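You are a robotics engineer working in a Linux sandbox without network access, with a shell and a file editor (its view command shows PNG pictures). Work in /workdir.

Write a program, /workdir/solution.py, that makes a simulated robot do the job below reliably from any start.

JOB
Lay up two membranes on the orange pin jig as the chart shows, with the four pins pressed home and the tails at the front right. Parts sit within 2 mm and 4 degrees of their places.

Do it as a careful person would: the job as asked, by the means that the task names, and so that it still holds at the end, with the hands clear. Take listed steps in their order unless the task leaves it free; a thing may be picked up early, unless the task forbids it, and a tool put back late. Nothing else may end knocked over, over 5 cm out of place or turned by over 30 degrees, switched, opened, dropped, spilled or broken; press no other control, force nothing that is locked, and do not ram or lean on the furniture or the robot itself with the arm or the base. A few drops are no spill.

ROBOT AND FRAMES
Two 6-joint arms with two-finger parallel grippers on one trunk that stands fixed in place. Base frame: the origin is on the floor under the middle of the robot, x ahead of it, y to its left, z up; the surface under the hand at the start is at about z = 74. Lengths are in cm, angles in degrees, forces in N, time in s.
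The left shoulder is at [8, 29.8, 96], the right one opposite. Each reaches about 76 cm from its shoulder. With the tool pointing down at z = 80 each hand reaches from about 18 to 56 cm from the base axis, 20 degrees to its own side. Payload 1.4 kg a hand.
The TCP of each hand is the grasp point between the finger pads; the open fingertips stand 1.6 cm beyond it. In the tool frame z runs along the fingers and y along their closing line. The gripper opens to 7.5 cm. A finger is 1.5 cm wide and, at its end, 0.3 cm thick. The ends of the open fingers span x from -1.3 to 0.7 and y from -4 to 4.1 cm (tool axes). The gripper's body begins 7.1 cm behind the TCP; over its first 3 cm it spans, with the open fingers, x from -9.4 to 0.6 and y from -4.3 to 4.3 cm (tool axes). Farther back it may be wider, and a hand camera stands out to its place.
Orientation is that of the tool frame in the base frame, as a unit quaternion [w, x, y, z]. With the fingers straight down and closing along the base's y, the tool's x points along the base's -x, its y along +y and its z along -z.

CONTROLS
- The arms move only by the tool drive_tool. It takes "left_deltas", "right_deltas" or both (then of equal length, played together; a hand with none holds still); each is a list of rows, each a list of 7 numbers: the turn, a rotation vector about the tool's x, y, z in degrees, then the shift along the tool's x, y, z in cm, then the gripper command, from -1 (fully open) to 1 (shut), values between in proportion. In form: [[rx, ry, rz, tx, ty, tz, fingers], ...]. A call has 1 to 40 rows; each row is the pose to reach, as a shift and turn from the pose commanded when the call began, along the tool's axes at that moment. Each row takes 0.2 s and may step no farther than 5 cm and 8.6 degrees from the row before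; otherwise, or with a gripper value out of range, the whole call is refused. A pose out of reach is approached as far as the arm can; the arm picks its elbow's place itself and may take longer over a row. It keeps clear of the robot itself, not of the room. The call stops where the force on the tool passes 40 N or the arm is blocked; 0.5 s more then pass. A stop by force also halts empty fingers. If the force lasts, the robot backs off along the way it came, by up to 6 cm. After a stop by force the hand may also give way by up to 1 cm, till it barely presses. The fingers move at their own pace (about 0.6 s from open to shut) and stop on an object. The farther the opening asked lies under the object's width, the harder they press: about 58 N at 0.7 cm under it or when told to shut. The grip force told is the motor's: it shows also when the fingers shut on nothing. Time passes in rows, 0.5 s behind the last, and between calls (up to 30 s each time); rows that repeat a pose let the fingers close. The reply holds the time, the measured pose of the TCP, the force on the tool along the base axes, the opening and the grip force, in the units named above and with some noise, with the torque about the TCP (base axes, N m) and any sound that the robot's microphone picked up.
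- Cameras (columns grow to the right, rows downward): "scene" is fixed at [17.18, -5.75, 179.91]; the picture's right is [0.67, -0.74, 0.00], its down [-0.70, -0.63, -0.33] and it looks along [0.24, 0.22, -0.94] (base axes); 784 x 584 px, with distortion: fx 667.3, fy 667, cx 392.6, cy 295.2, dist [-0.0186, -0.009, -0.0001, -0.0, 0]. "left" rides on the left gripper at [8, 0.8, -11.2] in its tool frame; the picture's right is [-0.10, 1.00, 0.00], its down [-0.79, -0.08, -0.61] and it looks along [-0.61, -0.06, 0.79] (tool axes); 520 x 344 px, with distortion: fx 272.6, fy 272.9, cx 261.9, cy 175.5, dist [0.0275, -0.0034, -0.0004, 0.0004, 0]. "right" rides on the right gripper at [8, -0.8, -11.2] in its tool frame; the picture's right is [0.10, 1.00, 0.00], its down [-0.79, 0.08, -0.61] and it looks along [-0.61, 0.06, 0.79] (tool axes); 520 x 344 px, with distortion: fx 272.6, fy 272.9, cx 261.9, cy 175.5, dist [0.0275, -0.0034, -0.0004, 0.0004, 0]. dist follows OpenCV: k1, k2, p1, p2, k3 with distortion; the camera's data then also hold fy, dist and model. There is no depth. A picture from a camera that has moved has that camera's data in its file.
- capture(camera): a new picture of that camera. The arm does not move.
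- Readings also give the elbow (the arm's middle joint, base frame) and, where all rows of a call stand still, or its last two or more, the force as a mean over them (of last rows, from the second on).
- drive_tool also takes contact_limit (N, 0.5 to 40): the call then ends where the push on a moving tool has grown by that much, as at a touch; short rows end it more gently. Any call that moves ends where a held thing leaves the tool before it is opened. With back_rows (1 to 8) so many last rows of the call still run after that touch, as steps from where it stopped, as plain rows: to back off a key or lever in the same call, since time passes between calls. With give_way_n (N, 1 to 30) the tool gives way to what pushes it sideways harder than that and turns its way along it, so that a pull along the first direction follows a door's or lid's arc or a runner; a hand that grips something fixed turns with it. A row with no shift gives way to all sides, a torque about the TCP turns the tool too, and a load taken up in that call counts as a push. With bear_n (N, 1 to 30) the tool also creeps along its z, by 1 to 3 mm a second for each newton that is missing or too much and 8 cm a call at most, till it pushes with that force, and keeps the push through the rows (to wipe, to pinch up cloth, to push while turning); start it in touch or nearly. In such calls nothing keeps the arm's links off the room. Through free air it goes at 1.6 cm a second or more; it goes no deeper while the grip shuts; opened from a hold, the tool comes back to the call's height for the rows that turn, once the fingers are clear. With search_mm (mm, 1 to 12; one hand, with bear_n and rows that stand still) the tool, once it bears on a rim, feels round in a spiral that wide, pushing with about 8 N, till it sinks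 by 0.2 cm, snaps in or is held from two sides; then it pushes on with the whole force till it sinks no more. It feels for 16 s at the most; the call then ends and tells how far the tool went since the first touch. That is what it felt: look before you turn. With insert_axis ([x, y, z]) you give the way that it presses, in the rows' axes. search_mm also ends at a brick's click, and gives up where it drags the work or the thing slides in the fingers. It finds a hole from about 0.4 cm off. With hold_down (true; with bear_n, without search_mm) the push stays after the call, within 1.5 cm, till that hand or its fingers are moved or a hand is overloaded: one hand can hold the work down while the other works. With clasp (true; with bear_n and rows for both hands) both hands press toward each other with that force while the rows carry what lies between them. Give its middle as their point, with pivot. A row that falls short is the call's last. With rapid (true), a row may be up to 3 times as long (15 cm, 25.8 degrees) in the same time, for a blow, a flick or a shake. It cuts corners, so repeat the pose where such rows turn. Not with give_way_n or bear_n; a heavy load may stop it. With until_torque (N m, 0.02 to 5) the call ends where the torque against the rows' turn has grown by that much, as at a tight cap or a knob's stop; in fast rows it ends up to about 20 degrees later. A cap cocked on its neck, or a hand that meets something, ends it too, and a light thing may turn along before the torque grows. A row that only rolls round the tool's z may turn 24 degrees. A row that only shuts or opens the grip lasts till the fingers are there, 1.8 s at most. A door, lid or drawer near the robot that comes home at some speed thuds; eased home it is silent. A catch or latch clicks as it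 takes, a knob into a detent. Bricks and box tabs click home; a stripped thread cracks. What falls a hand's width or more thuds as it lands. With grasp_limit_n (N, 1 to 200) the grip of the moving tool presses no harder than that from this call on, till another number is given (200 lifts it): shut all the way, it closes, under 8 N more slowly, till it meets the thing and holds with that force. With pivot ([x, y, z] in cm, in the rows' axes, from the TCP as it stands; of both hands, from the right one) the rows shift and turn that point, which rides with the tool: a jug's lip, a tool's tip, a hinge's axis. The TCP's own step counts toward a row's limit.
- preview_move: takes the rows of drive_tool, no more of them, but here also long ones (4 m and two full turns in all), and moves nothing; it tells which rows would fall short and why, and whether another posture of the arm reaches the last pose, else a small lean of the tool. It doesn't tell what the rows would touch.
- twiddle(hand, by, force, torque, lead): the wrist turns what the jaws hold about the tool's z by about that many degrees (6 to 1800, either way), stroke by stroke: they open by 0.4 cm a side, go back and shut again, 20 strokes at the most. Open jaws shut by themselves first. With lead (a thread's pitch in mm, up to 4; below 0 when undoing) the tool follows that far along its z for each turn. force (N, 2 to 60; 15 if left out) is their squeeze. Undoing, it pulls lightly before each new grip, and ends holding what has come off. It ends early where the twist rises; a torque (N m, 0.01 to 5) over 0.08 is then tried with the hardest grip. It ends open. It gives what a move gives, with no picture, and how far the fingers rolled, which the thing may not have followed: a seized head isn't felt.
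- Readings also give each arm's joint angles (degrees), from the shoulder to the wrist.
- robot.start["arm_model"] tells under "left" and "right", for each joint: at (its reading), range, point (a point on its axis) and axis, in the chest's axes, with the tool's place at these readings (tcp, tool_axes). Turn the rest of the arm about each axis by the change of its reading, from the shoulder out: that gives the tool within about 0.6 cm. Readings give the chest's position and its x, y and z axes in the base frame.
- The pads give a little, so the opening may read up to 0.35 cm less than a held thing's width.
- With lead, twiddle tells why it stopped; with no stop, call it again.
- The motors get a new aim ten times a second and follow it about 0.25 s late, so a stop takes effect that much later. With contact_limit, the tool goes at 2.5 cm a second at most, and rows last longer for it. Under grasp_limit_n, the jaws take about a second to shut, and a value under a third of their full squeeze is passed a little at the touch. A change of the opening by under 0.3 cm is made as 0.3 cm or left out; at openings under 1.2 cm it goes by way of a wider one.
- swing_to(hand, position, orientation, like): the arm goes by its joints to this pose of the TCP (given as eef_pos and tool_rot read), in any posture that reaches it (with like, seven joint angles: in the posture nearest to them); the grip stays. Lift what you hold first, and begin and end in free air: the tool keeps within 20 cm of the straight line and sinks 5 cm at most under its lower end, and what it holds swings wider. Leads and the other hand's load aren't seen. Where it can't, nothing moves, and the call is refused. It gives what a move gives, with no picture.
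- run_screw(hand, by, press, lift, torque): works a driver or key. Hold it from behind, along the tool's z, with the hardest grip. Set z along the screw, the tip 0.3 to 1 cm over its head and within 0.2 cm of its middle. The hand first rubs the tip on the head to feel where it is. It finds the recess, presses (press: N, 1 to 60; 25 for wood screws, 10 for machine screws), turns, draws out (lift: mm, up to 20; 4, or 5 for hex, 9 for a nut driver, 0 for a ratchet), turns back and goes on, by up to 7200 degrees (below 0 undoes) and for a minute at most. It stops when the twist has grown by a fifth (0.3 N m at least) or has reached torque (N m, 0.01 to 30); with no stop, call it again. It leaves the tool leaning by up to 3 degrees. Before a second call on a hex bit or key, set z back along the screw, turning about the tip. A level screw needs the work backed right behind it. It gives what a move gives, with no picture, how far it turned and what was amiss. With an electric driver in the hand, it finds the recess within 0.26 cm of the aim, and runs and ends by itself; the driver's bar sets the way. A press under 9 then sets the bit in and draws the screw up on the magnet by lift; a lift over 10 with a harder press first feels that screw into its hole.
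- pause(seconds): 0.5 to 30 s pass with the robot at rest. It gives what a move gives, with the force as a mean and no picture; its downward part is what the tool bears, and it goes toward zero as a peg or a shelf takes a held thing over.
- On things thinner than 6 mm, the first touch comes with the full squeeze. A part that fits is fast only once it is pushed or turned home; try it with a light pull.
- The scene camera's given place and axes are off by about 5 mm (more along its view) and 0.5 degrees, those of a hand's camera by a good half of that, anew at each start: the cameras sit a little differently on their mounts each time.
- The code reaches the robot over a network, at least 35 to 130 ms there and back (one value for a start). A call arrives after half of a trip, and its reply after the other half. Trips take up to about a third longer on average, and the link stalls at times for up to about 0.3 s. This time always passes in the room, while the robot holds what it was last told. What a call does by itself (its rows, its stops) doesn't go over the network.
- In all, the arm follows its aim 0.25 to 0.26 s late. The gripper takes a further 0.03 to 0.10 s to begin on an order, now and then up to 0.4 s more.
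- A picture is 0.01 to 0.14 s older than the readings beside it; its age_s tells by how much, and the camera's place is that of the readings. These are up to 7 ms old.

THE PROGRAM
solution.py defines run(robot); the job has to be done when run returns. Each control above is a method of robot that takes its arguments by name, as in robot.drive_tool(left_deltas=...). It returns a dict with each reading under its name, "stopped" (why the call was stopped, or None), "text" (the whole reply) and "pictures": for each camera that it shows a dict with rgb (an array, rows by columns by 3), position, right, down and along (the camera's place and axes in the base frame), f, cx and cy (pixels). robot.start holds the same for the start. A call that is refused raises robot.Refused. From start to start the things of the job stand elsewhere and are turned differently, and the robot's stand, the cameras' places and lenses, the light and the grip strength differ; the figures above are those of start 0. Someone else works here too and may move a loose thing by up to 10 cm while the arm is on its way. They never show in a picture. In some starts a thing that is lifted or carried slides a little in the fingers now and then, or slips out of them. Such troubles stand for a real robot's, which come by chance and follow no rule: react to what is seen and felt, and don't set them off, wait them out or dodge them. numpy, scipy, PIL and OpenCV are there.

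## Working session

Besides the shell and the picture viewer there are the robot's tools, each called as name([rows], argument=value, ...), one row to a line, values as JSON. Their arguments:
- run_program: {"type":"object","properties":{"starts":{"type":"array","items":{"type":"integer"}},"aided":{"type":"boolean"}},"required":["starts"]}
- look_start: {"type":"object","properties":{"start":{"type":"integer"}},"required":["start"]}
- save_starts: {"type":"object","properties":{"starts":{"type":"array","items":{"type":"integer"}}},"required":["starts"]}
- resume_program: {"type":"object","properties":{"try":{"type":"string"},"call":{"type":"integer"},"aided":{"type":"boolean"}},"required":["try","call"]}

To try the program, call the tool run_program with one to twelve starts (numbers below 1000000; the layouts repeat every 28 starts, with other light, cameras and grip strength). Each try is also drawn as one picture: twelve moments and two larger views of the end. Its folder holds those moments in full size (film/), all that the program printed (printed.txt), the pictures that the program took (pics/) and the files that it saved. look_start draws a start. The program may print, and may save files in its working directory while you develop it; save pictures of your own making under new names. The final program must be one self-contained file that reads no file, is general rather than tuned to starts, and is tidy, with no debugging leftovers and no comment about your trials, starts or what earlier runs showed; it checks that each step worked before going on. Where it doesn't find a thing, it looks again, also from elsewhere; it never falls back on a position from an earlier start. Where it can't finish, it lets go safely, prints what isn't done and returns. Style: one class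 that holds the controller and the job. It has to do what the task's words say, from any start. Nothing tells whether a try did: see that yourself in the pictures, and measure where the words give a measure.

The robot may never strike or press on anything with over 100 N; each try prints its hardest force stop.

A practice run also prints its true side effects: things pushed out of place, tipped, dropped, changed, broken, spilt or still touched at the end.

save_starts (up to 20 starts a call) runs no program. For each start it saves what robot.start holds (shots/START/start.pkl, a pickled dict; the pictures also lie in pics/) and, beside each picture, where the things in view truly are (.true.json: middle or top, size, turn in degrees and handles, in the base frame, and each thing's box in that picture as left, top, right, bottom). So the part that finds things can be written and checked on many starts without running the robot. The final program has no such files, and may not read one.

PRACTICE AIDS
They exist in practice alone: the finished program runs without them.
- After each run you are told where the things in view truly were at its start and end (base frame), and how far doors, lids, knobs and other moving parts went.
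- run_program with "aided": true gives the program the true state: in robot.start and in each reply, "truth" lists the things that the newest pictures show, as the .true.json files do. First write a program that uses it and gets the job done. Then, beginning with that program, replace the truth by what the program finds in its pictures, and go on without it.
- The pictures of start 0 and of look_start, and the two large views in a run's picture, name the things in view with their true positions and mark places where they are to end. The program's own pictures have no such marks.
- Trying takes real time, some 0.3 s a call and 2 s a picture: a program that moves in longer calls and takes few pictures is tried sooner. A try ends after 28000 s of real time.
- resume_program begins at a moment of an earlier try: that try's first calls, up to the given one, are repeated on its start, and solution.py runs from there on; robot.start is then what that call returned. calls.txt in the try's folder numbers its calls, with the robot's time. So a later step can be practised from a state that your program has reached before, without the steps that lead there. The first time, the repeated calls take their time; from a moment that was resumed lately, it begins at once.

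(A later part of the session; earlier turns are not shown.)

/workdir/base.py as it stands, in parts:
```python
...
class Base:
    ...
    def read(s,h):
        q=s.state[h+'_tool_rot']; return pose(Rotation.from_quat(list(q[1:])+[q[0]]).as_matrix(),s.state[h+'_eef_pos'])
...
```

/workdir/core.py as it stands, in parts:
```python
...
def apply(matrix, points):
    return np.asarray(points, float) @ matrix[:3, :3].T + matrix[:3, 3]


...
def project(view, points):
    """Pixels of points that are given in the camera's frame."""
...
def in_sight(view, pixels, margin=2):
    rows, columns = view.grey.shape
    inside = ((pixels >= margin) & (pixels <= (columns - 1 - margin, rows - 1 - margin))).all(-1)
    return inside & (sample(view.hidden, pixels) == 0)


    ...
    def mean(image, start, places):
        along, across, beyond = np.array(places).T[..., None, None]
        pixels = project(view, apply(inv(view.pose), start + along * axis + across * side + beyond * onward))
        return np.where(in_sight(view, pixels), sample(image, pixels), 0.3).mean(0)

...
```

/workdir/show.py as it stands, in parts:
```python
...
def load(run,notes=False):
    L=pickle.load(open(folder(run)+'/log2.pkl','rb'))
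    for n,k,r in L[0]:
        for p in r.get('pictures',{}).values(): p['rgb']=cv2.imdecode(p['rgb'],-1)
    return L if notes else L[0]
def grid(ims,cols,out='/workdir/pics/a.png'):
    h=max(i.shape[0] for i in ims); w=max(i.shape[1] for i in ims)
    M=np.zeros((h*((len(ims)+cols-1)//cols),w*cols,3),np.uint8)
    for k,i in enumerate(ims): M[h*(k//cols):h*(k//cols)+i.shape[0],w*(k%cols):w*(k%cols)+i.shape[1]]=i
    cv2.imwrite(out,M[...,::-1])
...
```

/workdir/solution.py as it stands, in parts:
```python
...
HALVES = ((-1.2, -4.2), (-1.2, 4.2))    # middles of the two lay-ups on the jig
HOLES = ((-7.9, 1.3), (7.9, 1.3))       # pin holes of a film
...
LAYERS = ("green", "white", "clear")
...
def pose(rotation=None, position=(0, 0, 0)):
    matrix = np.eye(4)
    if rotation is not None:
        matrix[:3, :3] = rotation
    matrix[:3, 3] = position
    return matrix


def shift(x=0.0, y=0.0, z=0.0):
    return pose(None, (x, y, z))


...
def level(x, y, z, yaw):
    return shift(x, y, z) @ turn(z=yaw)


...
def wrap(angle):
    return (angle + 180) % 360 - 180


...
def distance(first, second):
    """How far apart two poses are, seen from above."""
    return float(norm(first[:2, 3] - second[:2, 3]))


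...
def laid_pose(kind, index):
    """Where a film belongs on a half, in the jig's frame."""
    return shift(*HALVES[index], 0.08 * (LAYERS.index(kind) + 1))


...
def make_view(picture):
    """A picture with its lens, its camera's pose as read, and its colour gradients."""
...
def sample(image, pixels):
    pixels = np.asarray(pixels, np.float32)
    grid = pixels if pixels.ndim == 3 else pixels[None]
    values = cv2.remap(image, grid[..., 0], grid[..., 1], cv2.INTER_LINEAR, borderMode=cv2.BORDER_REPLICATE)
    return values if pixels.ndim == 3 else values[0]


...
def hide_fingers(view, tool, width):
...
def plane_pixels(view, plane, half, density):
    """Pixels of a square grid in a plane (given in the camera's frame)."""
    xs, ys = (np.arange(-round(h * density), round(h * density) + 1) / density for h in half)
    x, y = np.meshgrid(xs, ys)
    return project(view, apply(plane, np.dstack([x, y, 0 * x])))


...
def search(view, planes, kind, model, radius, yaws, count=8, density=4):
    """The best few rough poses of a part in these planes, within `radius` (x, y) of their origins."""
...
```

```bash
cd /workdir && cat p2_arm.py devwrap.py; cat t37.py; cat mock.py; cat show.py; cat mk.sh mks.sh
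```

```text
# ---------------------------------------------------------------- the arms

DOWN = turn(y=180)      # fingers straight down, the camera toward -x


def arm_geometry(model, chest):
    """Link lengths and joint ranges of one arm, from its model."""
    used = [0, 1, 3, 4, 5, 6]
    base, shoulder, elbow, wrist, _, roll = np.array(model["point"], float)[used]
    axes, reading = np.array(model["axis"], float)[used], np.array(model["at"], float)[used]
    tool = pose(upright(np.array(model["tool_axes"], float).T), model["tcp"])
    side = np.array(model["point"], float)[5]
    centre = roll + axes[5] * ((side - roll) @ axes[5])
    upper, fore = elbow - shoulder, wrist - elbow
    bend = np.degrees(np.arccos(upper @ fore / norm(upper) / norm(fore)))
    return SimpleNamespace(
        base=np.r_[base[:2], shoulder[2]] + chest, sign=np.sign(axes[0][2]), shoulder=norm((shoulder - base)[:2]),
        upper=norm(upper), fore=norm(fore), kink=reading[2] - bend, drop=norm(centre - wrist),
        centre=apply(inv(tool), centre), ranges=np.array(model["range"], float)[used])


def wrist_pose(heading, pitch, sideways, roll):
    return turn(z=heading) @ turn(y=-pitch) @ turn(x=sideways) @ DOWN @ turn(z=roll)


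def wrist_angles(arm, tool):
    """The angles that `wrist_pose` takes for this tool pose."""
    centre = apply(tool, arm.centre) - arm.base
    heading = np.degrees(np.arctan2(centre[1], centre[0]))
    local = turn(z=-heading) @ tool
    pitch, sideways = np.degrees([np.arctan2(local[0, 2], -local[2, 2]), np.arcsin(np.clip(local[1, 2], -1, 1))])
    return np.array([heading, pitch, sideways, yaw_of(wrist_pose(0, pitch, sideways, 0).T @ local)])


def joints_for(arm, tool):
    """Joint angles for a tool pose, and the slack to the nearest limit: degrees, or 3.5 a cm of reach."""
    centre = apply(tool, arm.centre) - arm.base
    heading, pitch, sideways, roll = wrist_angles(arm, tool)
    pitch = np.radians(pitch)
    out = norm(centre[:2]) - arm.shoulder - arm.drop * np.sin(pitch)
    up = centre[2] + arm.drop * np.cos(pitch)
    cosine = (out ** 2 + up ** 2 - arm.upper ** 2 - arm.fore ** 2) / (2 * arm.upper * arm.fore)
    bend = np.arccos(np.clip(cosine, -1, 1))
    lean = np.degrees(np.arctan2(out, up) - np.arctan2(arm.fore * np.sin(bend), arm.upper + arm.fore * np.cos(bend)))
    elbow = np.degrees(bend) + arm.kink
    angles = np.array([arm.sign * heading, lean, elbow, 180 - lean - elbow - np.degrees(pitch),
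                       90 - arm.sign * sideways, arm.sign * roll])
    stretch = 3.5 * (arm.upper + arm.fore - 0.2 - np.hypot(out, up))
    return angles, min(stretch, (angles - arm.ranges[:, 0]).min(), (arm.ranges[:, 1] - angles).min())


def poses_between(arm, start, end, step):
    """Tool poses along a straight line, turning the way that the wrist allows."""
    first, last = wrist_angles(arm, start), wrist_angles(arm, end)
    swing = abs(last - first) @ (0, 1, 1, 0) + abs((last - first) @ (1, 0, 0, -1))
    count = max(1, int(np.ceil(max(norm(end[:3, 3] - start[:3, 3]) / step, swing / 7))))
    return [pose(wrist_pose(*(first + share * (last - first)))[:3, :3], (start + share * (end - start))[:3, 3])
            for share in np.arange(1, count + 1) / count]


def bearing(arm, frame):
    """The direction from the shoulder to a pose, measured in that pose's frame."""
    out = frame[:2, 3] - arm.base[:2]
    return np.degrees(np.arctan2(out[1], out[0])) - yaw_of(frame)


def grip_pose(x, z, heading, pitch=0.0, roll=0.0):
    """A tool pose whose fingertips stand at (x, 0, z) of a part.

    The camera looks along `heading`; a positive `pitch` points the fingers that way too, and
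    `roll` leans the tool about the part's x."""
    return shift(x, 0, z) @ turn(x=roll) @ turn(z=heading) @ turn(y=-pitch) @ DOWN @ shift(z=-1.6)


def dip(tool):
    """How far the fingertips reach under z = 0, at the opening that holds a film."""
    return -apply(tool, [(x, y, 1.6) for x in (-0.7, 0.5) for y in (-3, 3)])[:, 2].min()


def digging(tool, way):
    """How far the fingers point along the level direction `way`; pushed so, they tend to dig into the table."""
    return max(0.0, tool[:2, 2] @ way / norm(way))


def finger_points(width):
    """Points all over the lower ends of both fingers."""
    sections = ((1.6, 0.72, 0.25), (0.8, 1.3, 0.4), (-0.6, 2.3, 0.7))       # z, how far back, how thick
    return np.array([(x, side * (width / 2 + y), z) for z, back, thick in sections
                     for x in (0.5, -back / 3, -back) for y in (0, thick) for side in (-1, 1)])


def body_points():
    """Points along the edges that come lowest when a hand with a narrow opening leans far over."""
    edges = ((-4, 1.8, -1), (-6, 2.2, -2.4), (-8, 3, -3.9), (-9.4, 4.3, -4.9), (8, 2.5, -9), (10.4, 2.5, -10.5))
    return np.array([(x, y, z) for x, half, z in edges for y in np.linspace(-half, half, 5)])


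def hand_points(width):
    """The outermost points of a hand: fingertips, finger slides and camera."""
    half = width / 2
    return np.array([(x, side * y, z) for side in (-1, 1) for x, y, z in (
        (0, half + 0.3, 1.6), (0.5, half + 2.7, -6.3), (-9.4, max(half + 2.7, 4.3), -7.1), (10.4, 2.5, -10.5))])


# ---- development wrapper
import sys, pickle, time
np.set_printoptions(precision=2, suppress=True, linewidth=200)
class Logged:
    def __init__(s,robot): s.robot=robot; s.start=robot.start; s.Refused=robot.Refused; s.log=[('start',{},robot.start)]; s.notes=[]
    def __getattr__(s,name):
        f=getattr(s.robot,name)
        def call(**k):
            r=f(**k); s.log.append((name,k,r))
            x=[l[:170] for l in r['text'].split('\n') if not l.startswith(('left_','right_','chest','t:','left j','right j','taken','stops so far','head pan'))]
            if x: print('   #',len(s.log)-1,name,x)
            return r
        return call
def _note(self,*a):
    print(len(self.robot.log)-1,*a,flush=True)
    self.robot.notes.append((len(self.robot.log)-1,a[0],[(h.error.copy(),h.load and (h.load.kind,h.load.frame.copy())) for h in self.hands],[(p.kind,p.frame.copy()) for p in getattr(self,'parts',[])],list(self.laid),[getattr(h,'mount',None) for h in self.hands]))
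MembraneJob.note=_note
def run(robot):
    out=sys.stdout; sys.stdout=open('out.txt','w'); R=Logged(robot); t=time.process_time()
    try:
        MembraneJob(R).run(); R.capture(camera='scene')
    finally:
        print('cpu %.0f'%(time.process_time()-t)); sys.stdout.flush()
        for n,k,r in R.log:
            for p in r.get('pictures',{}).values(): p['rgb']=cv2.imencode('.png',np.ascontiguousarray(p['rgb']))[1]
        pickle.dump((R.log,R.notes),open('log2.pkl','wb'))
        out.write(''.join(l for l in open('out.txt') if l.startswith(('Not ','Done','The '))))
from solution import *
from show import load
import sys,glob,re
# tail colours at laid checks
for f in sys.argv[1:]:
    L,N=load(f,True); out=open(glob.glob('/workdir/runs/%03d_start%s'%(int(f.split('_')[0]),f.split('_')[1]))[0]+'/out.txt').read().split('\n')
    ev=[l.split() for l in out if re.match(r'\d+ laid ',l)]
    notes=[m for m in N if m[1]=='laid']
    for w,m in zip(ev,notes):
        kind=w[2]
        if kind=='white': continue
        i=m[0]; r=L[i][2]; h=list(r['pictures'])[0]; hi=h=='right'
        v=make_view(r["pictures"][h]); r=[x[2] for x in L[:i] if x[0]=="drive_tool"][-1]; w_,x,y,z=r[h+'_tool_rot']; read=pose(Rotation.from_quat([x,y,z,w_]).as_matrix(),r[h+'_eef_pos']); E=m[2][hi][0]
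        tool=pose(E[:3,:3]@read[:3,:3],read[:3,3]+E[:3,3]); v.pose=tool@inv(m[5][hi]); hide_fingers(v,m[5][hi],r[h+'_width'])
        J=[fr for k,fr in m[3] if k=='jig'][0]; res=[]
        for index in (0,1):
            fr=inv(v.pose)@J@laid_pose(kind,index)
            along = (11.7, 12.1, 12.5) if kind == "clear" else (9.5, 10.5, 11.5)
            R,G,B=colours_at(v,fr,[(x, y, 0) for x in along for y in (-2.2, -1.8, -1.3, -0.8)]).T
            res.append('%d:%.2f'%(len(R),np.percentile(B/G if kind=='clear' else G/R,70) if len(R) else 0))
        print(f,i,kind,w[4],m[4],res)
from solution import *
from show import load
def mock(run,call):
    """the job's state at the last note before this call"""
    L,N=load(run,True)
    job=MembraneJob(SimpleNamespace(start=L[0][2])); job.note=lambda *a:None
    n=[n for n in N if n[0]<=call][-1]
    job.state=[x[2] for x in L[:call+1] if 'left_eef_pos' in x[2]][-1]
    for h,(e,ld),m in zip(job.hands,n[2],n[5]):
        h.error=e; h.mount=m; h.gauged=True
    for k,f in n[3]: job.add(k,f)
    job.laid=[x if isinstance(x,int) else len(x) for x in n[4]]
    for f in job.known(*LAYERS):
        r=job.rest_near(f)
        if r is not None:
            p=inv(r.frame)@f.frame; f.rib=level(0,9*round(p[1,3]/9),0,0); f.rest=r; f.frame=r.frame@f.rib
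    jig=job.part('jig'); job.wall=apply(jig.frame,footprint('jig'))[:,0].max()+2
    job.front=min(apply(p.frame,footprint(p.kind))[:,0].min() for p in job.known('block','rest'))
    return job,L,N
# python3 show.py RUN[_START] cols scale [crop x0,y0,x1,y1] idx...
import sys,pickle,glob,numpy as np,cv2
def folder(run):
    a=str(run).split('_'); return glob.glob(f'/workdir/runs/{int(a[0]):03d}_start{a[1] if len(a)>1 else "*"}')[0]
def load(run,notes=False):
    L=pickle.load(open(folder(run)+'/log2.pkl','rb'))
    for n,k,r in L[0]:
        for p in r.get('pictures',{}).values(): p['rgb']=cv2.imdecode(p['rgb'],-1)
    return L if notes else L[0]
def grid(ims,cols,out='/workdir/pics/a.png'):
    h=max(i.shape[0] for i in ims); w=max(i.shape[1] for i in ims)
    M=np.zeros((h*((len(ims)+cols-1)//cols),w*cols,3),np.uint8)
    for k,i in enumerate(ims): M[h*(k//cols):h*(k//cols)+i.shape[0],w*(k%cols):w*(k%cols)+i.shape[1]]=i
    cv2.imwrite(out,M[...,::-1])
if __name__=='__main__':
    L=load(sys.argv[1]); cols=int(sys.argv[2]); sc=float(sys.argv[3]); a=sys.argv[4:]; crop=None
    if ',' in a[0]: crop=list(map(int,a.pop(0).split(',')))
    ims=[]
    for i in a:
        if ':' in i: r,i=i.split(':'); L=load(r)
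        i=int(i)
        while L[i][0]!='capture': i+=1
        im=np.array(list(L[i][2]['pictures'].values())[0]['rgb'])
        if crop: im=im[crop[1]:crop[3],crop[0]:crop[2]]
        im=cv2.resize(im,None,fx=sc,fy=sc,interpolation=cv2.INTER_CUBIC if sc>=1 else cv2.INTER_AREA); cv2.putText(im,str(i),(3,16),0,.55,(255,255,0),2); ims.append(im)
    grid(ims,cols)
cd /workdir; cat p1_vision.py p2_arm.py > core.py; cat p1_vision.py p2_arm.py p3_job.py devwrap.py > solution.py; python3 -c "import solution"
# sh mks.sh KINDS SEED LO HI
cd /workdir; sh mk.sh; sed "s/@KINDS@/$1/; s/@SEED@/$2/; s/@LO@/$3/; s/@HI@/$4/" stress.py >> solution.py; python3 -c "import solution"
```

```bash
cd /workdir && grep -n -A1 "laid?" runs/045_start27/out.txt | tail -30; ls runs | wc -l; ls runs | tr '\n' ' '; cat chk.py
```

```text
--
240:304   laid? 0 0 (np.float64(0.65), 50, array([0.85, 0.52, 0.62, 0.  ]), array([ 0.2 , -0.4 , -0.01]), np.True_, np.True_)
241:304   laid? 1.9 0 (np.float64(0.37), -123, array([0.44, 0.31, 0.41, 0.  ]), array([ 0.34, -0.55,  1.92]), np.True_, np.True_)
242:304   laid? 0 1.9 (np.float64(0.37), -110, array([0.4 , 0.31, 0.53, 0.  ]), array([0.2 , 0.15, 1.91]), np.True_, np.True_)
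243:304   laid? 1.9 1.9 (np.float64(0.43), -102, array([0.6 , 0.37, 0.22, 0.  ]), array([0.42, 1.42, 1.45]), np.True_, np.True_)
244-304 laid clear fit 0.00 None []
--
246:307   laid? 0 0 (np.float64(0.8), 116, array([0.93, 0.74, 0.69, 0.  ]), array([0.71, 0.23, 0.74]), np.True_, np.False_)
247:307   laid? 1.9 0 (np.float64(0.35), -123, array([0.49, 0.3 , 0.06, 0.  ]), array([ 0.18, -0.18,  1.76]), np.True_, np.False_)
248:307   laid? 0 1.9 (np.float64(0.35), -94, array([0.39, 0.26, 0.81, 0.  ]), array([ 0.1 , -0.09,  1.98]), np.True_, np.True_)
249:307   laid? 1.9 1.9 (np.float64(0.33), -132, array([0.29, 0.39, 0.  , 0.  ]), array([0.43, 2.03, 2.47]), np.True_, np.True_)
250-307 laid clear fit 0.80 [0.71 0.23 0.74] 
--
263:328   laid? 0 0 (np.float64(0.64), 36, array([0.89, 0.51, 0.5 , 0.  ]), array([ 0.18, -0.35, -0.04]), np.True_, np.True_)
264:328   laid? 1.9 0 (np.float64(0.37), -134, array([0.46, 0.35, 0.22, 0.  ]), array([ 0.24, -0.13,  1.83]), np.True_, np.True_)
265:328   laid? 0 1.9 (np.float64(0.34), -146, array([0.39, 0.32, 0.28, 0.  ]), array([0.38, 0.24, 2.46]), np.True_, False)
266:328   laid? 1.9 1.9 (np.float64(0.42), -112, array([0.61, 0.39, 0.09, 0.  ]), array([0.92, 0.84, 1.26]), np.True_, False)
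267-328 laid clear fit 0.00 None []
--
269:331   laid? 0 0 (np.float64(0.75), 93, array([0.91, 0.66, 0.75, 0.  ]), array([ 0.23, -0.16,  0.17]), np.True_, np.False_)
270:331   laid? 1.9 0 (np.float64(0.3), -146, array([0.38, 0.29, 0.  , 0.  ]), array([ 0.16, -0.05,  1.82]), np.True_, np.False_)
271:331   laid? 0 1.9 (np.float64(0.38), -75, array([0.36, 0.33, 0.81, 0.  ]), array([0.33, 0.03, 1.72]), np.True_, np.True_)
272:331   laid? 1.9 1.9 (np.float64(0.34), -125, array([0.36, 0.37, 0.  , 0.  ]), array([0.21, 2.01, 2.06]), np.True_, np.True_)
273-331 laid clear fit 0.75 [ 0.23 -0.16  0.17] 
--
306:378   laid? 0 0 (np.float64(0.68), 42, array([0.98, 0.53, 0.5 , 0.  ]), array([ 0.31, -0.09,  0.63]), np.True_, np.False_)
307:378   laid? 1.9 0 (np.float64(0.62), 26, array([0.98, 0.36, 0.75, 0.  ]), array([0.34, 0.05, 0.84]), np.True_, np.False_)
308:378   laid? 0 1.9 (np.float64(0.42), -64, array([0.48, 0.38, 0.38, 0.  ]), array([0.46, 0.07, 1.64]), np.True_, np.True_)
309:378   laid? 1.9 1.9 (np.float64(0.31), -109, array([0.56, 0.17, 0.25, 0.  ]), array([0.55, 2.41, 2.94]), np.True_, np.True_)
310-378 laid clear fit 0.68 [ 0.31 -0.09  0.63] 
134
003_start2 004_start25 005_start16 006_start8 007_start3 008_start8 009_start8 010_start8 011_start8 012_start3 013_start8 014_start8 015_start8 016_start8 017_start8 018_start2 019_start0 019_start1 019_start3 019_start4 019_start5 019_start6 019_start7 019_start9 020_start0 020_start1 020_start10 020_start11 020_start12 020_start3 020_start5 020_start6 020_start7 020_start9 021_start25 022_start21 022_start25 023_start1 023_start13 023_start14 023_start3 023_start7 023_start9 024_start15 024_start2 024_start21 024_start25 025_start2 025_start21 025_start25 026_start2 026_start21 026_start25 027_start12 027_start15 027_start19 027_start2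 027_start21 027_start6 028_start12 029_start12 030_start1 030_start13 030_start16 030_start17 030_start18 030_start2 030_start20 030_start3 031_start1 031_start16 031_start2 031_start22 031_start23 031_start24 032_start26 032_start27 032_start3 032_start8 033_start40 033_start43 033_start55 034_start0 034_start13 034_start18 034_start4 034_start7 034_start9 035_start0 035_start13 035_start9 036_start0 036_start13 036_start4 036_start9 037_start13 037_start17 037_start2 037_start22 037_start9 038_start2 038_start20 038_start25 038_start6 039_start11 039_start2 039_start24 039_start6 040_start1 040_start19 040_start24 040_start7 041_start10 041_start15 041_start21 041_start27 041_start3 041_start8 042_start12 042_start15 042_start2 042_start21 042_start25 042_start27 043_start25 043_start30 043_start53 044_start30 045_start19 045_start21 045_start27 045_start3 045_start53 045_start6 """python3 chk.py RUN : judge the end state of aided runs from the log's last truth, and list events"""
import sys,glob,re,numpy as np
for f in sorted(glob.glob('/workdir/runs/%03d_start*'%int(sys.argv[1])),key=lambda f:int(f.split('start')[1])):
    L=open(f+'/out.txt').read().split('\n'); ev=[]; n=0
    for l in L:
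        w=l.split()
        if len(w)<2: continue
        if w[0].isdigit(): n=int(w[0])
        if w[1] in('slipped','empty','slide','dropped','lying','examine'): ev.append('%s:%s'%(w[0],w[1]+('-'+w[2] if w[1] in('slipped','dropped','examine') else '')))
        elif w[1]=='ease': ev.append('%s:ease-%s'%(w[0],w[2]))
        elif w[1]=='measure' and w[2]=='failed': ev.append(w[0]+':mf')
        elif w[1]=='pressed' and w[2]=='False': ev.append(w[0]+':nosnap')
        elif w[1]=='laid' and ('[]' in l): ev.append(w[0]+':notlaid')
        elif w[0]=='#' and 'out of reach' in l: ev.append(w[1]+':oor')
        elif w[0]=='#' and 'force' in l and 'bears' not in l: ev.append(w[1]+':FORCE')
        elif l.startswith(('Not','Trace')): ev.append(l[:60])
    print(f.split('/')[-1],n,L[-2],'pecks',sum(' pecked' in l for l in L),'plans',sum(' film plan' in l for l in L),' '.join(ev[:30]))
```

```bash
cd /workdir && python3 show.py 45_27 1 2 378 && cat stress.py
```

```text
# ---- practice only: let things fall at a random point of their first carry
DROP=@KINDS@
_drive=MembraneJob.drive
def _stress(self,hand,goal=None,width=None,step=3.5,wait=0,**o):
    if not hasattr(self,'rng'):
        self.rng=np.random.default_rng(int(abs(self.robot.start['left_eef_pos'][0]*100+self.robot.start['right_eef_pos'][1]*1000))+@SEED@); self.done=set()
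    ld=hand.load
    if ld and ld.kind in DROP and goal is not None and not o:
        key=(ld.kind,sum(self.laid),len(self.pins))
        if key not in self.done and not hasattr(ld,'left'): ld.left=int(self.rng.integers(@LO@,@HI@)); self.done.add(key)
        if hasattr(ld,'left'):
            path=poses_between(hand.arm,self.tool(hand),goal,step)
            if len(path)>=ld.left:
                _drive(self,hand,path[ld.left-1],None,step)
                if hand.load:
                    hand.load=None; w=self.opening(hand); _drive(self,hand,None,min(OPEN,w+1.2),wait=2); hand.load=ld
                    self.note('dropped',ld.kind,(self.tool(hand)@ld.frame)[:3,3]); _drive(self,hand,None,0,wait=3)
                    if hand.load: del ld.left
                return
            ld.left-=len(path)
    _drive(self,hand,goal,width,step,wait,**o)
MembraneJob.drive=_stress
```

View /workdir/pics/a.png

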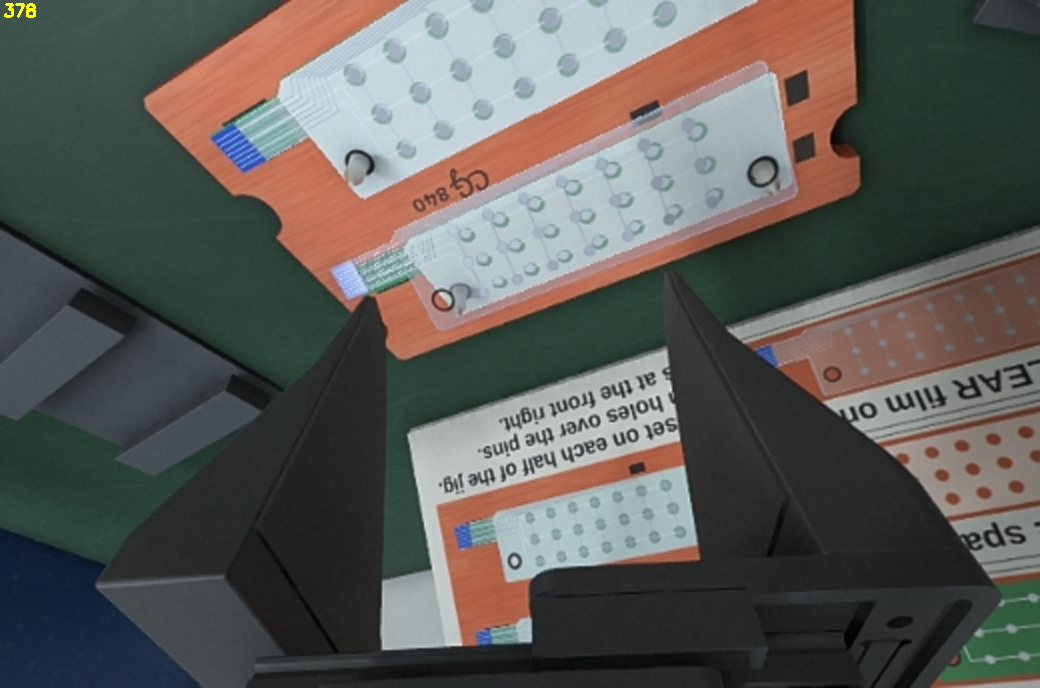

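```bash
cd /workdir && cat > t50.py <<'E'
# dataset of laid checks
from solution import *
from show import load
import sys,glob,re,pickle,os
D=[]
for f in sorted(glob.glob('/workdir/runs/0*_start*')):
    m=re.search(r'(\d+)_start(\d+)',f); run=int(m[1])
    if run<27 or not os.path.exists(f+'/log2.pkl'): continue
    key='%d_%s'%(run,m[2]); out=open(f+'/out.txt').read().split('\n')
    ev=[l.split() for l in out if re.match(r'\d+ laid ',l)]
    if not ev: continue
    try: L,N=load(key,True)
    except Exception as e: print(key,e); continue
    notes=[m for m in N if m[1]=='laid']
    for w,m in zip(ev,notes):
        if len(m)<6: continue
        kind=w[2]; i=m[0]; r=L[i][2]
        if 'pictures' not in r or not r.get('truth'): continue
        h=list(r['pictures'])[0]; hi=h=='right'; pic=r['pictures'][h]; truth=r['truth']
        r=[x[2] for x in L[:i] if x[0]=="drive_tool"][-1]; w_,x,y,z=r[h+'_tool_rot']; read=pose(Rotation.from_quat([x,y,z,w_]).as_matrix(),r[h+'_eef_pos']); E=m[2][hi][0]
        tool=pose(E[:3,:3]@read[:3,:3],read[:3,3]+E[:3,3])
        J=[fr for k,fr in m[3] if k=='jig'][0]
        films=[fr for k,fr in m[3] if k==kind]
        index=int(np.argmin([min(distance(fr,J@shift(*HALVES[k])) for fr in films) + 100*(m[4][k]!=LAYERS.index(kind)) for k in (0,1)]))
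        D.append(dict(key=key,call=i,kind=kind,index=index,pic=pic,pose=tool@inv(m[5][hi]),mount=m[5][hi],width=r[h+'_width'],jig=J,truth=truth,line=' '.join(w),laid=m[4]))
pickle.dump(D,open('laid.pkl','wb')); print(len(D)); print(D[-1]['truth'])
E
python3 t50.py
```

```text
265
[{'name': 'pin jig', 'centre': [43.5, 14.0, 74.6], 'size': [26.0, 17.6, 1.2], 'yaw': -90.0, 'tilt': 0, 'foot_top_z': [74.0, 75.2]}, {'name': 'clear keypad film', 'centre': [33.2, 44.3, 76.0], 'size': [21.8, 5.6, 0.1], 'yaw': -89.0, 'tilt': 0, 'foot_top_z': [76.0, 76.1]}, {'name': 'green keypad film', 'centre': [47.7, 13.3, 75.2], 'size': [21.8, 5.6, 0.1], 'yaw': -90.0, 'tilt': 0, 'foot_top_z': [75.2, 75.3]}, {'name': 'white spacer film', 'centre': [51.2, 46.5, 76.0], 'size': [18.0, 5.6, 0.1], 'yaw': -89.0, 'tilt': 0, 'foot_top_z': [76.0, 76.1]}, {'name': 'white spacer film', 'centre': [34.5, -20.9, 76.0], 'size': [18.0, 5.6, 0.1], 'yaw': -64.0, 'tilt': 0, 'foot_top_z': [76.0, 76.1]}, {'name': 'clear keypad film', 'centre': [43.4, -18.7, 76.0], 'size': [21.8, 5.6, 0.1], 'yaw': -64.0, 'tilt': 0, 'foot_top_z': [76.0, 76.1]}, {'name': 'green keypad film', 'centre': [51.5, -14.8, 76.0], 'size': [21.8, 5.6, 0.1], 'yaw': -64.0, 'tilt': 0, 'foot_top_z': [76.0, 76.1]}, {'name': 'register pin', 'centre': [49.0, 23.1, 75.7], 'size': [0.8, 0.8, 3.0], 'yaw': -62.0, 'tilt': 0, 'foot_top_z': [74.2, 77.2]}, {'name': 'register pin', 'centre': [49.0, 7.3, 75.7], 'size': [0.8, 0.8, 3.0], 'yaw': -73.0, 'tilt': 0, 'foot_top_z': [74.2, 77.2]}, {'name': 'register pin', 'centre': [40.6, 23.1, 75.7], 'size': [0.8, 0.8, 3.0], 'yaw': -50.0, 'tilt': 1, 'foot_top_z': [74.2, 77.2]}, {'name': 'register pin', 'centre': [40.6, 7.3, 75.7], 'size': [0.8, 0.8, 3.0], 'yaw': -67.0, 'tilt': 0, 'foot_top_z': [74.2, 77.2]}, {'name': 'pin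 block', 'centre': [27.8, 12.6, 74.6], 'size': [14.0, 4.0, 1.2], 'yaw': -98.0, 'tilt': 0, 'foot_top_z': [74.0, 75.2]}, {'name': 'lay-up chart', 'centre': [70.8, 15.6, 87.3], 'size': [42.0, 19.3, 26.5], 'yaw': -91.0, 'tilt': 0, 'foot_top_z': [74.0, 100.5]}, {'name': 'film rest', 'centre': [42.2, 46.4, 75.0], 'size': [15.0, 23.0, 2.0], 'yaw': -89.0, 'tilt': 0, 'foot_top_z': [74.0, 76.0]}, {'name': 'film rest', 'centre': [42.6, -17.0, 75.0], 'size': [15.0, 23.0, 2.0], 'yaw': -64.0, 'tilt': 0, 'foot_top_z': [74.0, 76.0]}, {'name': 'digital scale', 'centre': [59.8, -70.0, 96.9], 'size': [17.0, 22.0, 1.8], 'yaw': -90.0, 'tilt': 0, 'foot_top_z': [96.0, 97.8]}]
```

```bash
cd /workdir && cat > t51.py <<'E'
from solution import *
from show import grid
import pickle,sys
D=pickle.load(open('laid.pkl','rb'))
def label(d):
    T=d['truth']; j=[t for t in T if t['name']=='pin jig'][0]; J=level(*j['centre'][:2],75.2,j['yaw'])
    P=J@laid_pose(d['kind'],d['index'])@shift(0 if d['kind']=='white' else 1.9)
    fs=[t for t in T if t['name'].startswith(d['kind'])]
    if not fs: return False,None
    t=min(fs,key=lambda t:norm(np.array(t['centre'][:2])-P[:2,3]))
    e=np.array(t['centre'])-P[:3,3]; dy=wrap(t['yaw']-j['yaw'])
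    return bool(norm(e[:2])<0.35 and abs(e[2])<0.2 and abs(dy)<3),(e,dy,t['tilt'])
def view(d):
    v=make_view(d['pic']); v.pose=d['pose']; hide_fingers(v,d['mount'],d['width']); return v
if __name__=='__main__':
    for kind in LAYERS:
        ims=[]
        for n,d in enumerate(D):
            if d['kind']!=kind: continue
            ok,e=label(d)
            if not ok or '[]' in d['line']: print(n,d['key'],d['call'],ok,e,d['line'])
        print(kind,sum(label(d)[0] for d in D if d['kind']==kind),sum(d['kind']==kind for d in D))
    kind=sys.argv[1]; ims=[]
    for n,d in enumerate(D):
        if d['kind']!=kind: continue
        v=view(d); ok,e=label(d); row=[]
        for hole in HOLES:
            px=plane_pixels(v,inv(v.pose)@d['jig']@laid_pose(kind,d['index'])@shift(*hole),(1.5,1.5),25)
            row.append(np.uint8(np.clip(sample(v.rgb,px),0,255)))
        im=np.ascontiguousarray(np.hstack(row)); cv2.putText(im,str(n),(1,10),0,.35,(0,0,255) if ok else (255,0,0),1); ims.append(cv2.copyMakeBorder(im,0,3,0,5,0))
    grid(ims,9)
E
python3 t51.py clear
```

```text
107 41_10 154 False (array([-1.5 ,  3.2 , -0.08]), 6.0, 0) 154 laid green fit 0.00 None []
108 41_10 157 False (array([-1.5 ,  3.2 , -0.08]), 6.0, 0) 157 laid green fit 0.00 None []
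122 41_27 304 False (array([-0.01,  3.73,  0.22]), -180.0, 179) 304 laid green fit 0.92 [ 0.07 -0.09 0.28]
133 41_8 136 False (array([-0.1 ,  0.  ,  1.02]), 1.0, 18) 136 laid green fit 0.99 [0.43 1.12 1.72]
134 41_8 139 False (array([-0.1 ,  0.  ,  1.02]), 1.0, 18) 139 laid green fit 0.98 [0.39 1.17 1.6 ]
166 42_25 495 False (array([-0.06, -0.03,  0.82]), -1.0, 5) 495 laid green fit 0.96 [0.08 0.05 1. ]
167 42_25 498 False (array([-0.06, -0.03,  0.82]), -1.0, 5) 498 laid green fit 0.96 [0.06 0.11 1.11]
168 42_25 526 False (array([0.04, 0.07, 0.82]), 0.0, 5) 526 laid green fit 0.96 [0.07 0.09 1.1 ]
169 42_25 529 False (array([0.04, 0.07, 0.82]), 0.0, 5) 529 laid green fit 0.95 [0.07 0.06 1.05]
170 42_25 556 False (array([ 0.  , -0.1 ,  0.82]), 1.0, 5) 556 laid green fit 0.97 [0.08 0.1 1.1 ]
171 42_25 559 False (array([ 0.  , -0.1 ,  0.82]), 1.0, 5) 559 laid green fit 0.96 [0.05 0.08 1.14]
172 42_25 586 False (array([-0.1 ,  0.  ,  0.82]), 0.0, 5) 586 laid green fit 0.96 [0.07 0.05 1.12]
173 42_25 589 False (array([-0.1 ,  0.  ,  0.82]), 0.0, 5) 589 laid green fit 0.96 [0.05 0.08 1.11]
174 42_25 616 False (array([0.  , 0.  , 0.82]), 0.0, 5) 616 laid green fit 0.96 [0.07 0.06 1.12]
175 42_25 619 False (array([0.  , 0.  , 0.82]), 0.0, 5) 619 laid green fit 0.95 [0.1 0.03 1. ]
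176 42_25 648 False (array([ 0.  , -0.1 ,  0.82]), 0.0, 5) 648 laid green fit 0.96 [0.11 0.04 1.15]
177 42_25 651 False (array([ 0.  , -0.1 ,  0.82]), 0.0, 5) 651 laid green fit 0.94 [0.06 0.07 1.15]
178 42_25 678 False (array([-0.1 ,  0.  ,  0.82]), 0.0, 5) 678 laid green fit 0.95 [0.11 0.07 1.11]
179 42_25 681 False (array([-0.1 ,  0.  ,  0.82]), 0.0, 5) 681 laid green fit 0.94 [0.07 0.07 1.12]
180 42_25 708 False (array([-0.1 ,  0.  ,  0.82]), 0.0, 5) 708 laid green fit 0.96 [0.07 0.09 1.13]
181 42_25 711 False (array([-0.1 ,  0.  ,  0.82]), 0.0, 5) 711 laid green fit 0.94 [0.03 0.08 1.13]
182 42_25 738 False (array([0.  , 0.  , 0.82]), 0.0, 5) 738 laid green fit 0.96 [0.12 0.05 1.13]
183 42_25 741 False (array([0.  , 0.  , 0.82]), 0.0, 5) 741 laid green fit 0.93 [0.07 0.08 1.13]
184 42_25 768 False (array([ 0.  , -0.1 ,  0.82]), 0.0, 5) 768 laid green fit 0.96 [0.12 0.07 1.13]
185 42_25 771 False (array([ 0.  , -0.1 ,  0.82]), 0.0, 5) 771 laid green fit 0.94 [0.06 0.08 1.14]
186 42_25 798 False (array([0.  , 0.  , 0.82]), 0.0, 5) 798 laid green fit 0.96 [0.11 0.05 1.11]
187 42_25 801 False (array([0.  , 0.  , 0.82]), 0.0, 5) 801 laid green fit 0.95 [0.03 0.06 1.1 ]
188 42_25 828 False (array([-0.1 ,  0.  ,  0.82]), 0.0, 5) 828 laid green fit 0.96 [0.1 0.04 1.12]
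189 42_25 831 False (array([-0.1 ,  0.  ,  0.82]), 0.0, 5) 831 laid green fit 0.93 [0.04 0.08 1.12]
green 76 105
124 41_27 481 False (array([ 0.52, -0.07,  0.94]), -4.0, 7) 481 laid white fit 0.00 None []
125 41_27 484 False (array([ 0.52, -0.07,  0.94]), -4.0, 7) 484 laid white fit 0.00 None []
127 41_27 530 False (array([ 0.02, -0.03,  0.84]), -1.0, 18) 530 laid white fit 0.95 [0.21 1.1 1.34]
128 41_27 533 False (array([ 0.02, -0.03,  0.84]), -1.0, 18) 533 laid white fit 0.93 [0.3 1.33 1.51]
white 67 71
227 45_27 304 False (array([-1.1 , -0.2 ,  0.86]), 0.0, 22) 304 laid clear fit 0.00 None []
228 45_27 307 False (array([-1.1 , -0.2 ,  0.86]), 0.0, 22) 307 laid clear fit 0.80 [0.71 0.23 0.74]
229 45_27 328 False (array([-0.8 , -0.3 ,  0.86]), 0.0, 23) 328 laid clear fit 0.00 None []
230 45_27 331 False (array([-0.8 , -0.3 ,  0.86]), 0.0, 23) 331 laid clear fit 0.75 [ 0.23 -0.16 0.17]
242 45_53 574 False (array([ 5.36,  9.32, -0.04]), 0.0, 0) 574 laid clear fit 0.00 None []
243 45_53 577 False (array([ 5.36,  9.32, -0.04]), 0.0, 0) 577 laid clear fit 0.00 None []
244 45_53 593 False (array([ 5.06,  9.22, -0.04]), 0.0, 3) 593 laid clear fit 0.00 None []
245 45_53 596 False (array([ 5.06,  9.22, -0.04]), 0.0, 3) 596 laid clear fit 0.00 None []
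246 45_53 633 False (array([ 5.06,  9.22, -0.04]), 0.0, 3) 633 laid clear fit 0.00 None []
247 45_53 636 False (array([ 5.06,  9.22, -0.04]), 0.0, 3) 636 laid clear fit 0.00 None []
248 45_53 652 False (array([ 5.06,  9.12, -0.04]), 0.0, 3) 652 laid clear fit 0.00 None []
249 45_53 655 False (array([ 5.06,  9.12, -0.04]), 0.0, 3) 655 laid clear fit 0.00 None []
250 45_53 673 False (array([-3.33,  8.58, -0.04]), 2.0, 1) 673 laid clear fit 0.00 None []
251 45_53 676 False (array([-3.33,  8.58, -0.04]), 2.0, 1) 676 laid clear fit 0.00 None []
252 45_53 694 False (array([-3.13,  8.38, -0.04]), 4.0, 0) 694 laid clear fit 0.00 None []
253 45_53 697 False (array([-3.13,  8.38, -0.04]), 4.0, 0) 697 laid clear fit 0.00 None []
254 45_53 727 False (array([-2.93,  9.98, -0.04]), 2.0, 3) 727 laid clear fit 0.00 None []
255 45_53 730 False (array([-2.93,  9.98, -0.04]), 2.0, 3) 730 laid clear fit 0.00 None []
256 45_53 748 False (array([-3.03,  9.88, -0.04]), 4.0, 3) 748 laid clear fit 0.00 None []
257 45_53 751 False (array([-3.03,  9.88, -0.04]), 4.0, 3) 751 laid clear fit 0.00 None []
258 45_53 781 False (array([-3.64, 11.41, -0.14]), 4.0, 3) 781 laid clear fit 0.00 None []
259 45_53 784 False (array([-3.64, 11.41, -0.14]), 4.0, 3) 784 laid clear fit 0.00 None []
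260 45_53 802 False (array([-3.64, 11.31, -0.14]), 5.0, 3) 802 laid clear fit 0.00 None []
261 45_53 805 False (array([-3.64, 11.31, -0.14]), 5.0, 3) 805 laid clear fit 0.00 None []
262 45_53 835 False (array([-3.94, 12.61, -0.14]), 10.0, 3) 835 laid clear fit 0.00 None []
263 45_53 838 False (array([-3.94, 12.61, -0.14]), 10.0, 3) 838 laid clear fit 0.00 None []
clear 63 89
```

View /workdir/pics/a.png

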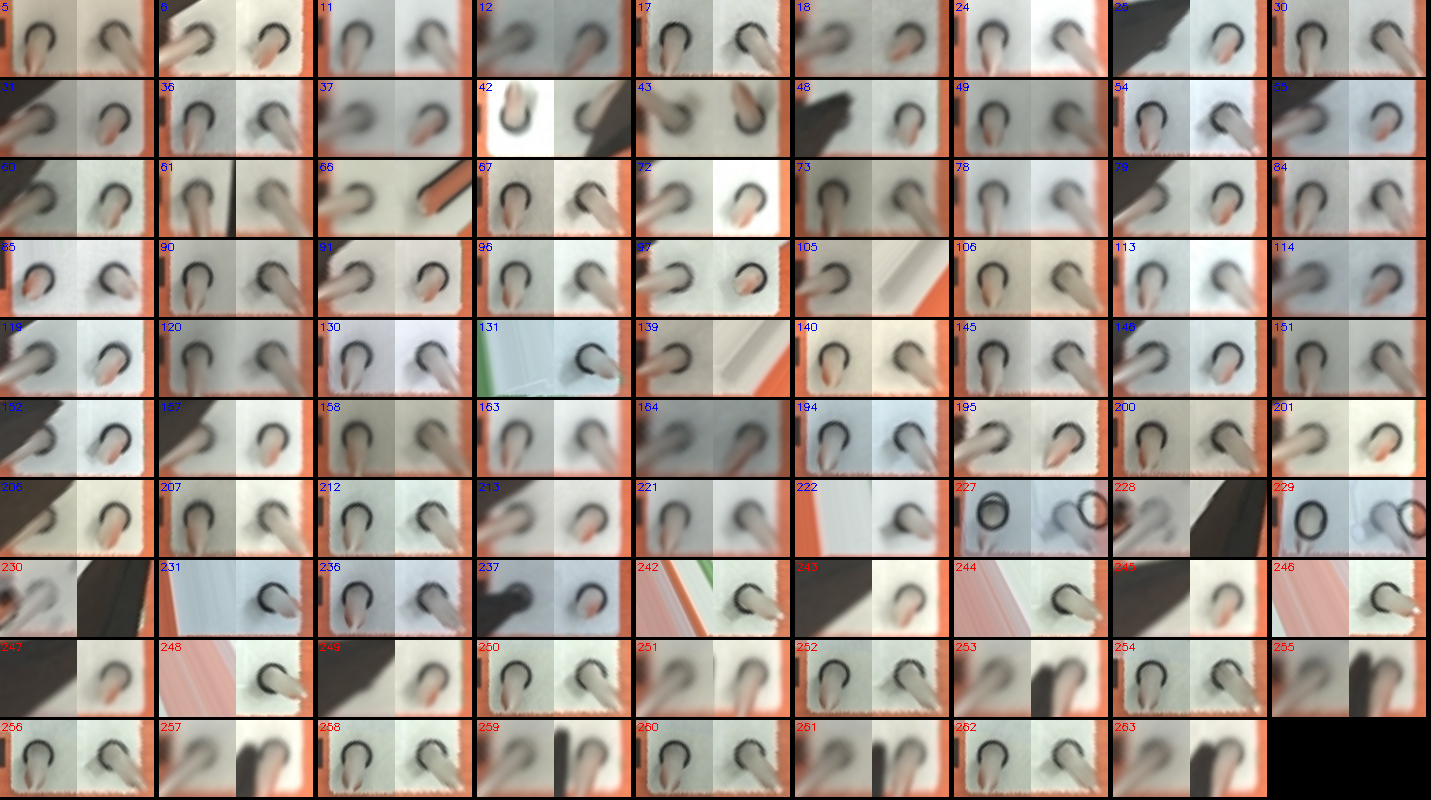

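```bash
cd /workdir && cat > t52.py <<'E'
from t51 import *
def ring_depths(view, frame):
    out=[]
    for x,y in HOLES:
        hole=frame@shift(x,y); eye=inv(hole)[:2,3]
        ang=np.arctan2(eye[1],eye[0])+np.radians(np.linspace(-80,80,9))
        radii=np.array([0.4,0.5,0.6,0.85,0.95])
        pts=np.dstack([np.outer(radii,np.cos(ang)),np.outer(radii,np.sin(ang)),np.zeros((5,9))])
        px=project(view,apply(hole,pts))
        if not in_sight(view,px).all(): out.append(np.nan); continue
        g=sample(view.grey,px)
        out.append(np.percentile(1-g[:3].min(0)/g[3:].mean(0),30))
    return np.array(out)
if __name__=='__main__':
  for kind in LAYERS:
    good=[]
    for n,d in enumerate(D):
        if d['kind']!=kind: continue
        v=view(d); ok,e=label(d)
        r=ring_depths(v,inv(v.pose)@d['jig']@laid_pose(kind,d['index']))
        if ok: good+=[(x,n) for x in r if np.isfinite(x)]
        elif not 168<n<190: print(kind,n,r,e)
    print(kind,[('%.2f'%a,n) for a,n in sorted(good)[:12]],np.median([a for a,n in good]))
E
python3 t52.py
```

```text
green 107 [-0.05 -0.05] (array([-1.5 ,  3.2 , -0.08]), 6.0, 0)
green 108 [-0.05   nan] (array([-1.5 ,  3.2 , -0.08]), 6.0, 0)
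green 122 [0.3 0.2] (array([-0.01,  3.73,  0.22]), -180.0, 179)
green 133 [0.02  nan] (array([-0.1 ,  0.  ,  1.02]), 1.0, 18)
green 134 [  nan -0.03] (array([-0.1 ,  0.  ,  1.02]), 1.0, 18)
green 166 [0.15 0.01] (array([-0.06, -0.03,  0.82]), -1.0, 5)
green 167 [0.34 0.06] (array([-0.06, -0.03,  0.82]), -1.0, 5)
green 168 [0.32 0.08] (array([0.04, 0.07, 0.82]), 0.0, 5)
green [('0.05', 8), ('0.08', 33), ('0.09', 160), ('0.09', 57), ('0.10', 218), ('0.11', 45), ('0.11', 191), ('0.11', 115), ('0.11', 154), ('0.12', 123), ('0.12', 69), ('0.12', 197)] 0.23309791088104248
white 124 [-0.    0.43] (array([ 0.52, -0.07,  0.94]), -4.0, 7)
white 125 [0.07  nan] (array([ 0.52, -0.07,  0.94]), -4.0, 7)
white 127 [ nan 0.02] (array([ 0.02, -0.03,  0.84]), -1.0, 18)
white 128 [-0.02 -0.25] (array([ 0.02, -0.03,  0.84]), -1.0, 18)
white [('0.21', 16), ('0.24', 16), ('0.24', 46), ('0.25', 77), ('0.28', 235), ('0.31', 41), ('0.31', 59), ('0.32', 156), ('0.32', 199), ('0.33', 71), ('0.34', 112), ('0.34', 161)] 0.42515434324741364
clear 227 [0.35 0.23] (array([-1.1 , -0.2 ,  0.86]), 0.0, 22)
clear 228 [0.08  nan] (array([-1.1 , -0.2 ,  0.86]), 0.0, 22)
clear 229 [0.59 0.25] (array([-0.8 , -0.3 ,  0.86]), 0.0, 23)
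clear 230 [0.13  nan] (array([-0.8 , -0.3 ,  0.86]), 0.0, 23)
clear 242 [ nan 0.52] (array([ 5.36,  9.32, -0.04]), 0.0, 0)
clear 243 [ nan 0.39] (array([ 5.36,  9.32, -0.04]), 0.0, 0)
clear 244 [ nan 0.52] (array([ 5.06,  9.22, -0.04]), 0.0, 3)
clear 245 [nan 0.4] (array([ 5.06,  9.22, -0.04]), 0.0, 3)
clear 246 [ nan 0.52] (array([ 5.06,  9.22, -0.04]), 0.0, 3)
clear 247 [ nan 0.41] (array([ 5.06,  9.22, -0.04]), 0.0, 3)
clear 248 [ nan 0.55] (array([ 5.06,  9.12, -0.04]), 0.0, 3)
clear 249 [ nan 0.42] (array([ 5.06,  9.12, -0.04]), 0.0, 3)
clear 250 [0.55 0.41] (array([-3.33,  8.58, -0.04]), 2.0, 1)
clear 251 [0.21 0.31] (array([-3.33,  8.58, -0.04]), 2.0, 1)
clear 252 [0.51 0.41] (array([-3.13,  8.38, -0.04]), 4.0, 0)
clear 253 [0.17  nan] (array([-3.13,  8.38, -0.04]), 4.0, 0)
clear 254 [0.54 0.41] (array([-2.93,  9.98, -0.04]), 2.0, 3)
clear 255 [0.14  nan] (array([-2.93,  9.98, -0.04]), 2.0, 3)
clear 256 [0.52 0.4 ] (array([-3.03,  9.88, -0.04]), 4.0, 3)
clear 257 [0.15  nan] (array([-3.03,  9.88, -0.04]), 4.0, 3)
clear 258 [0.55 0.41] (array([-3.64, 11.41, -0.14]), 4.0, 3)
clear 259 [0.17  nan] (array([-3.64, 11.41, -0.14]), 4.0, 3)
clear 260 [0.57 0.41] (array([-3.64, 11.31, -0.14]), 5.0, 3)
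clear 261 [0.24  nan] (array([-3.64, 11.31, -0.14]), 5.0, 3)
clear 262 [0.56 0.41] (array([-3.94, 12.61, -0.14]), 10.0, 3)
clear 263 [0.21  nan] (array([-3.94, 12.61, -0.14]), 10.0, 3)
clear [('0.24', 164), ('0.25', 12), ('0.28', 37), ('0.28', 18), ('0.28', 61), ('0.29', 195), ('0.30', 73), ('0.31', 78), ('0.31', 114), ('0.32', 66), ('0.32', 11), ('0.33', 201)] 0.45451483130455017
```

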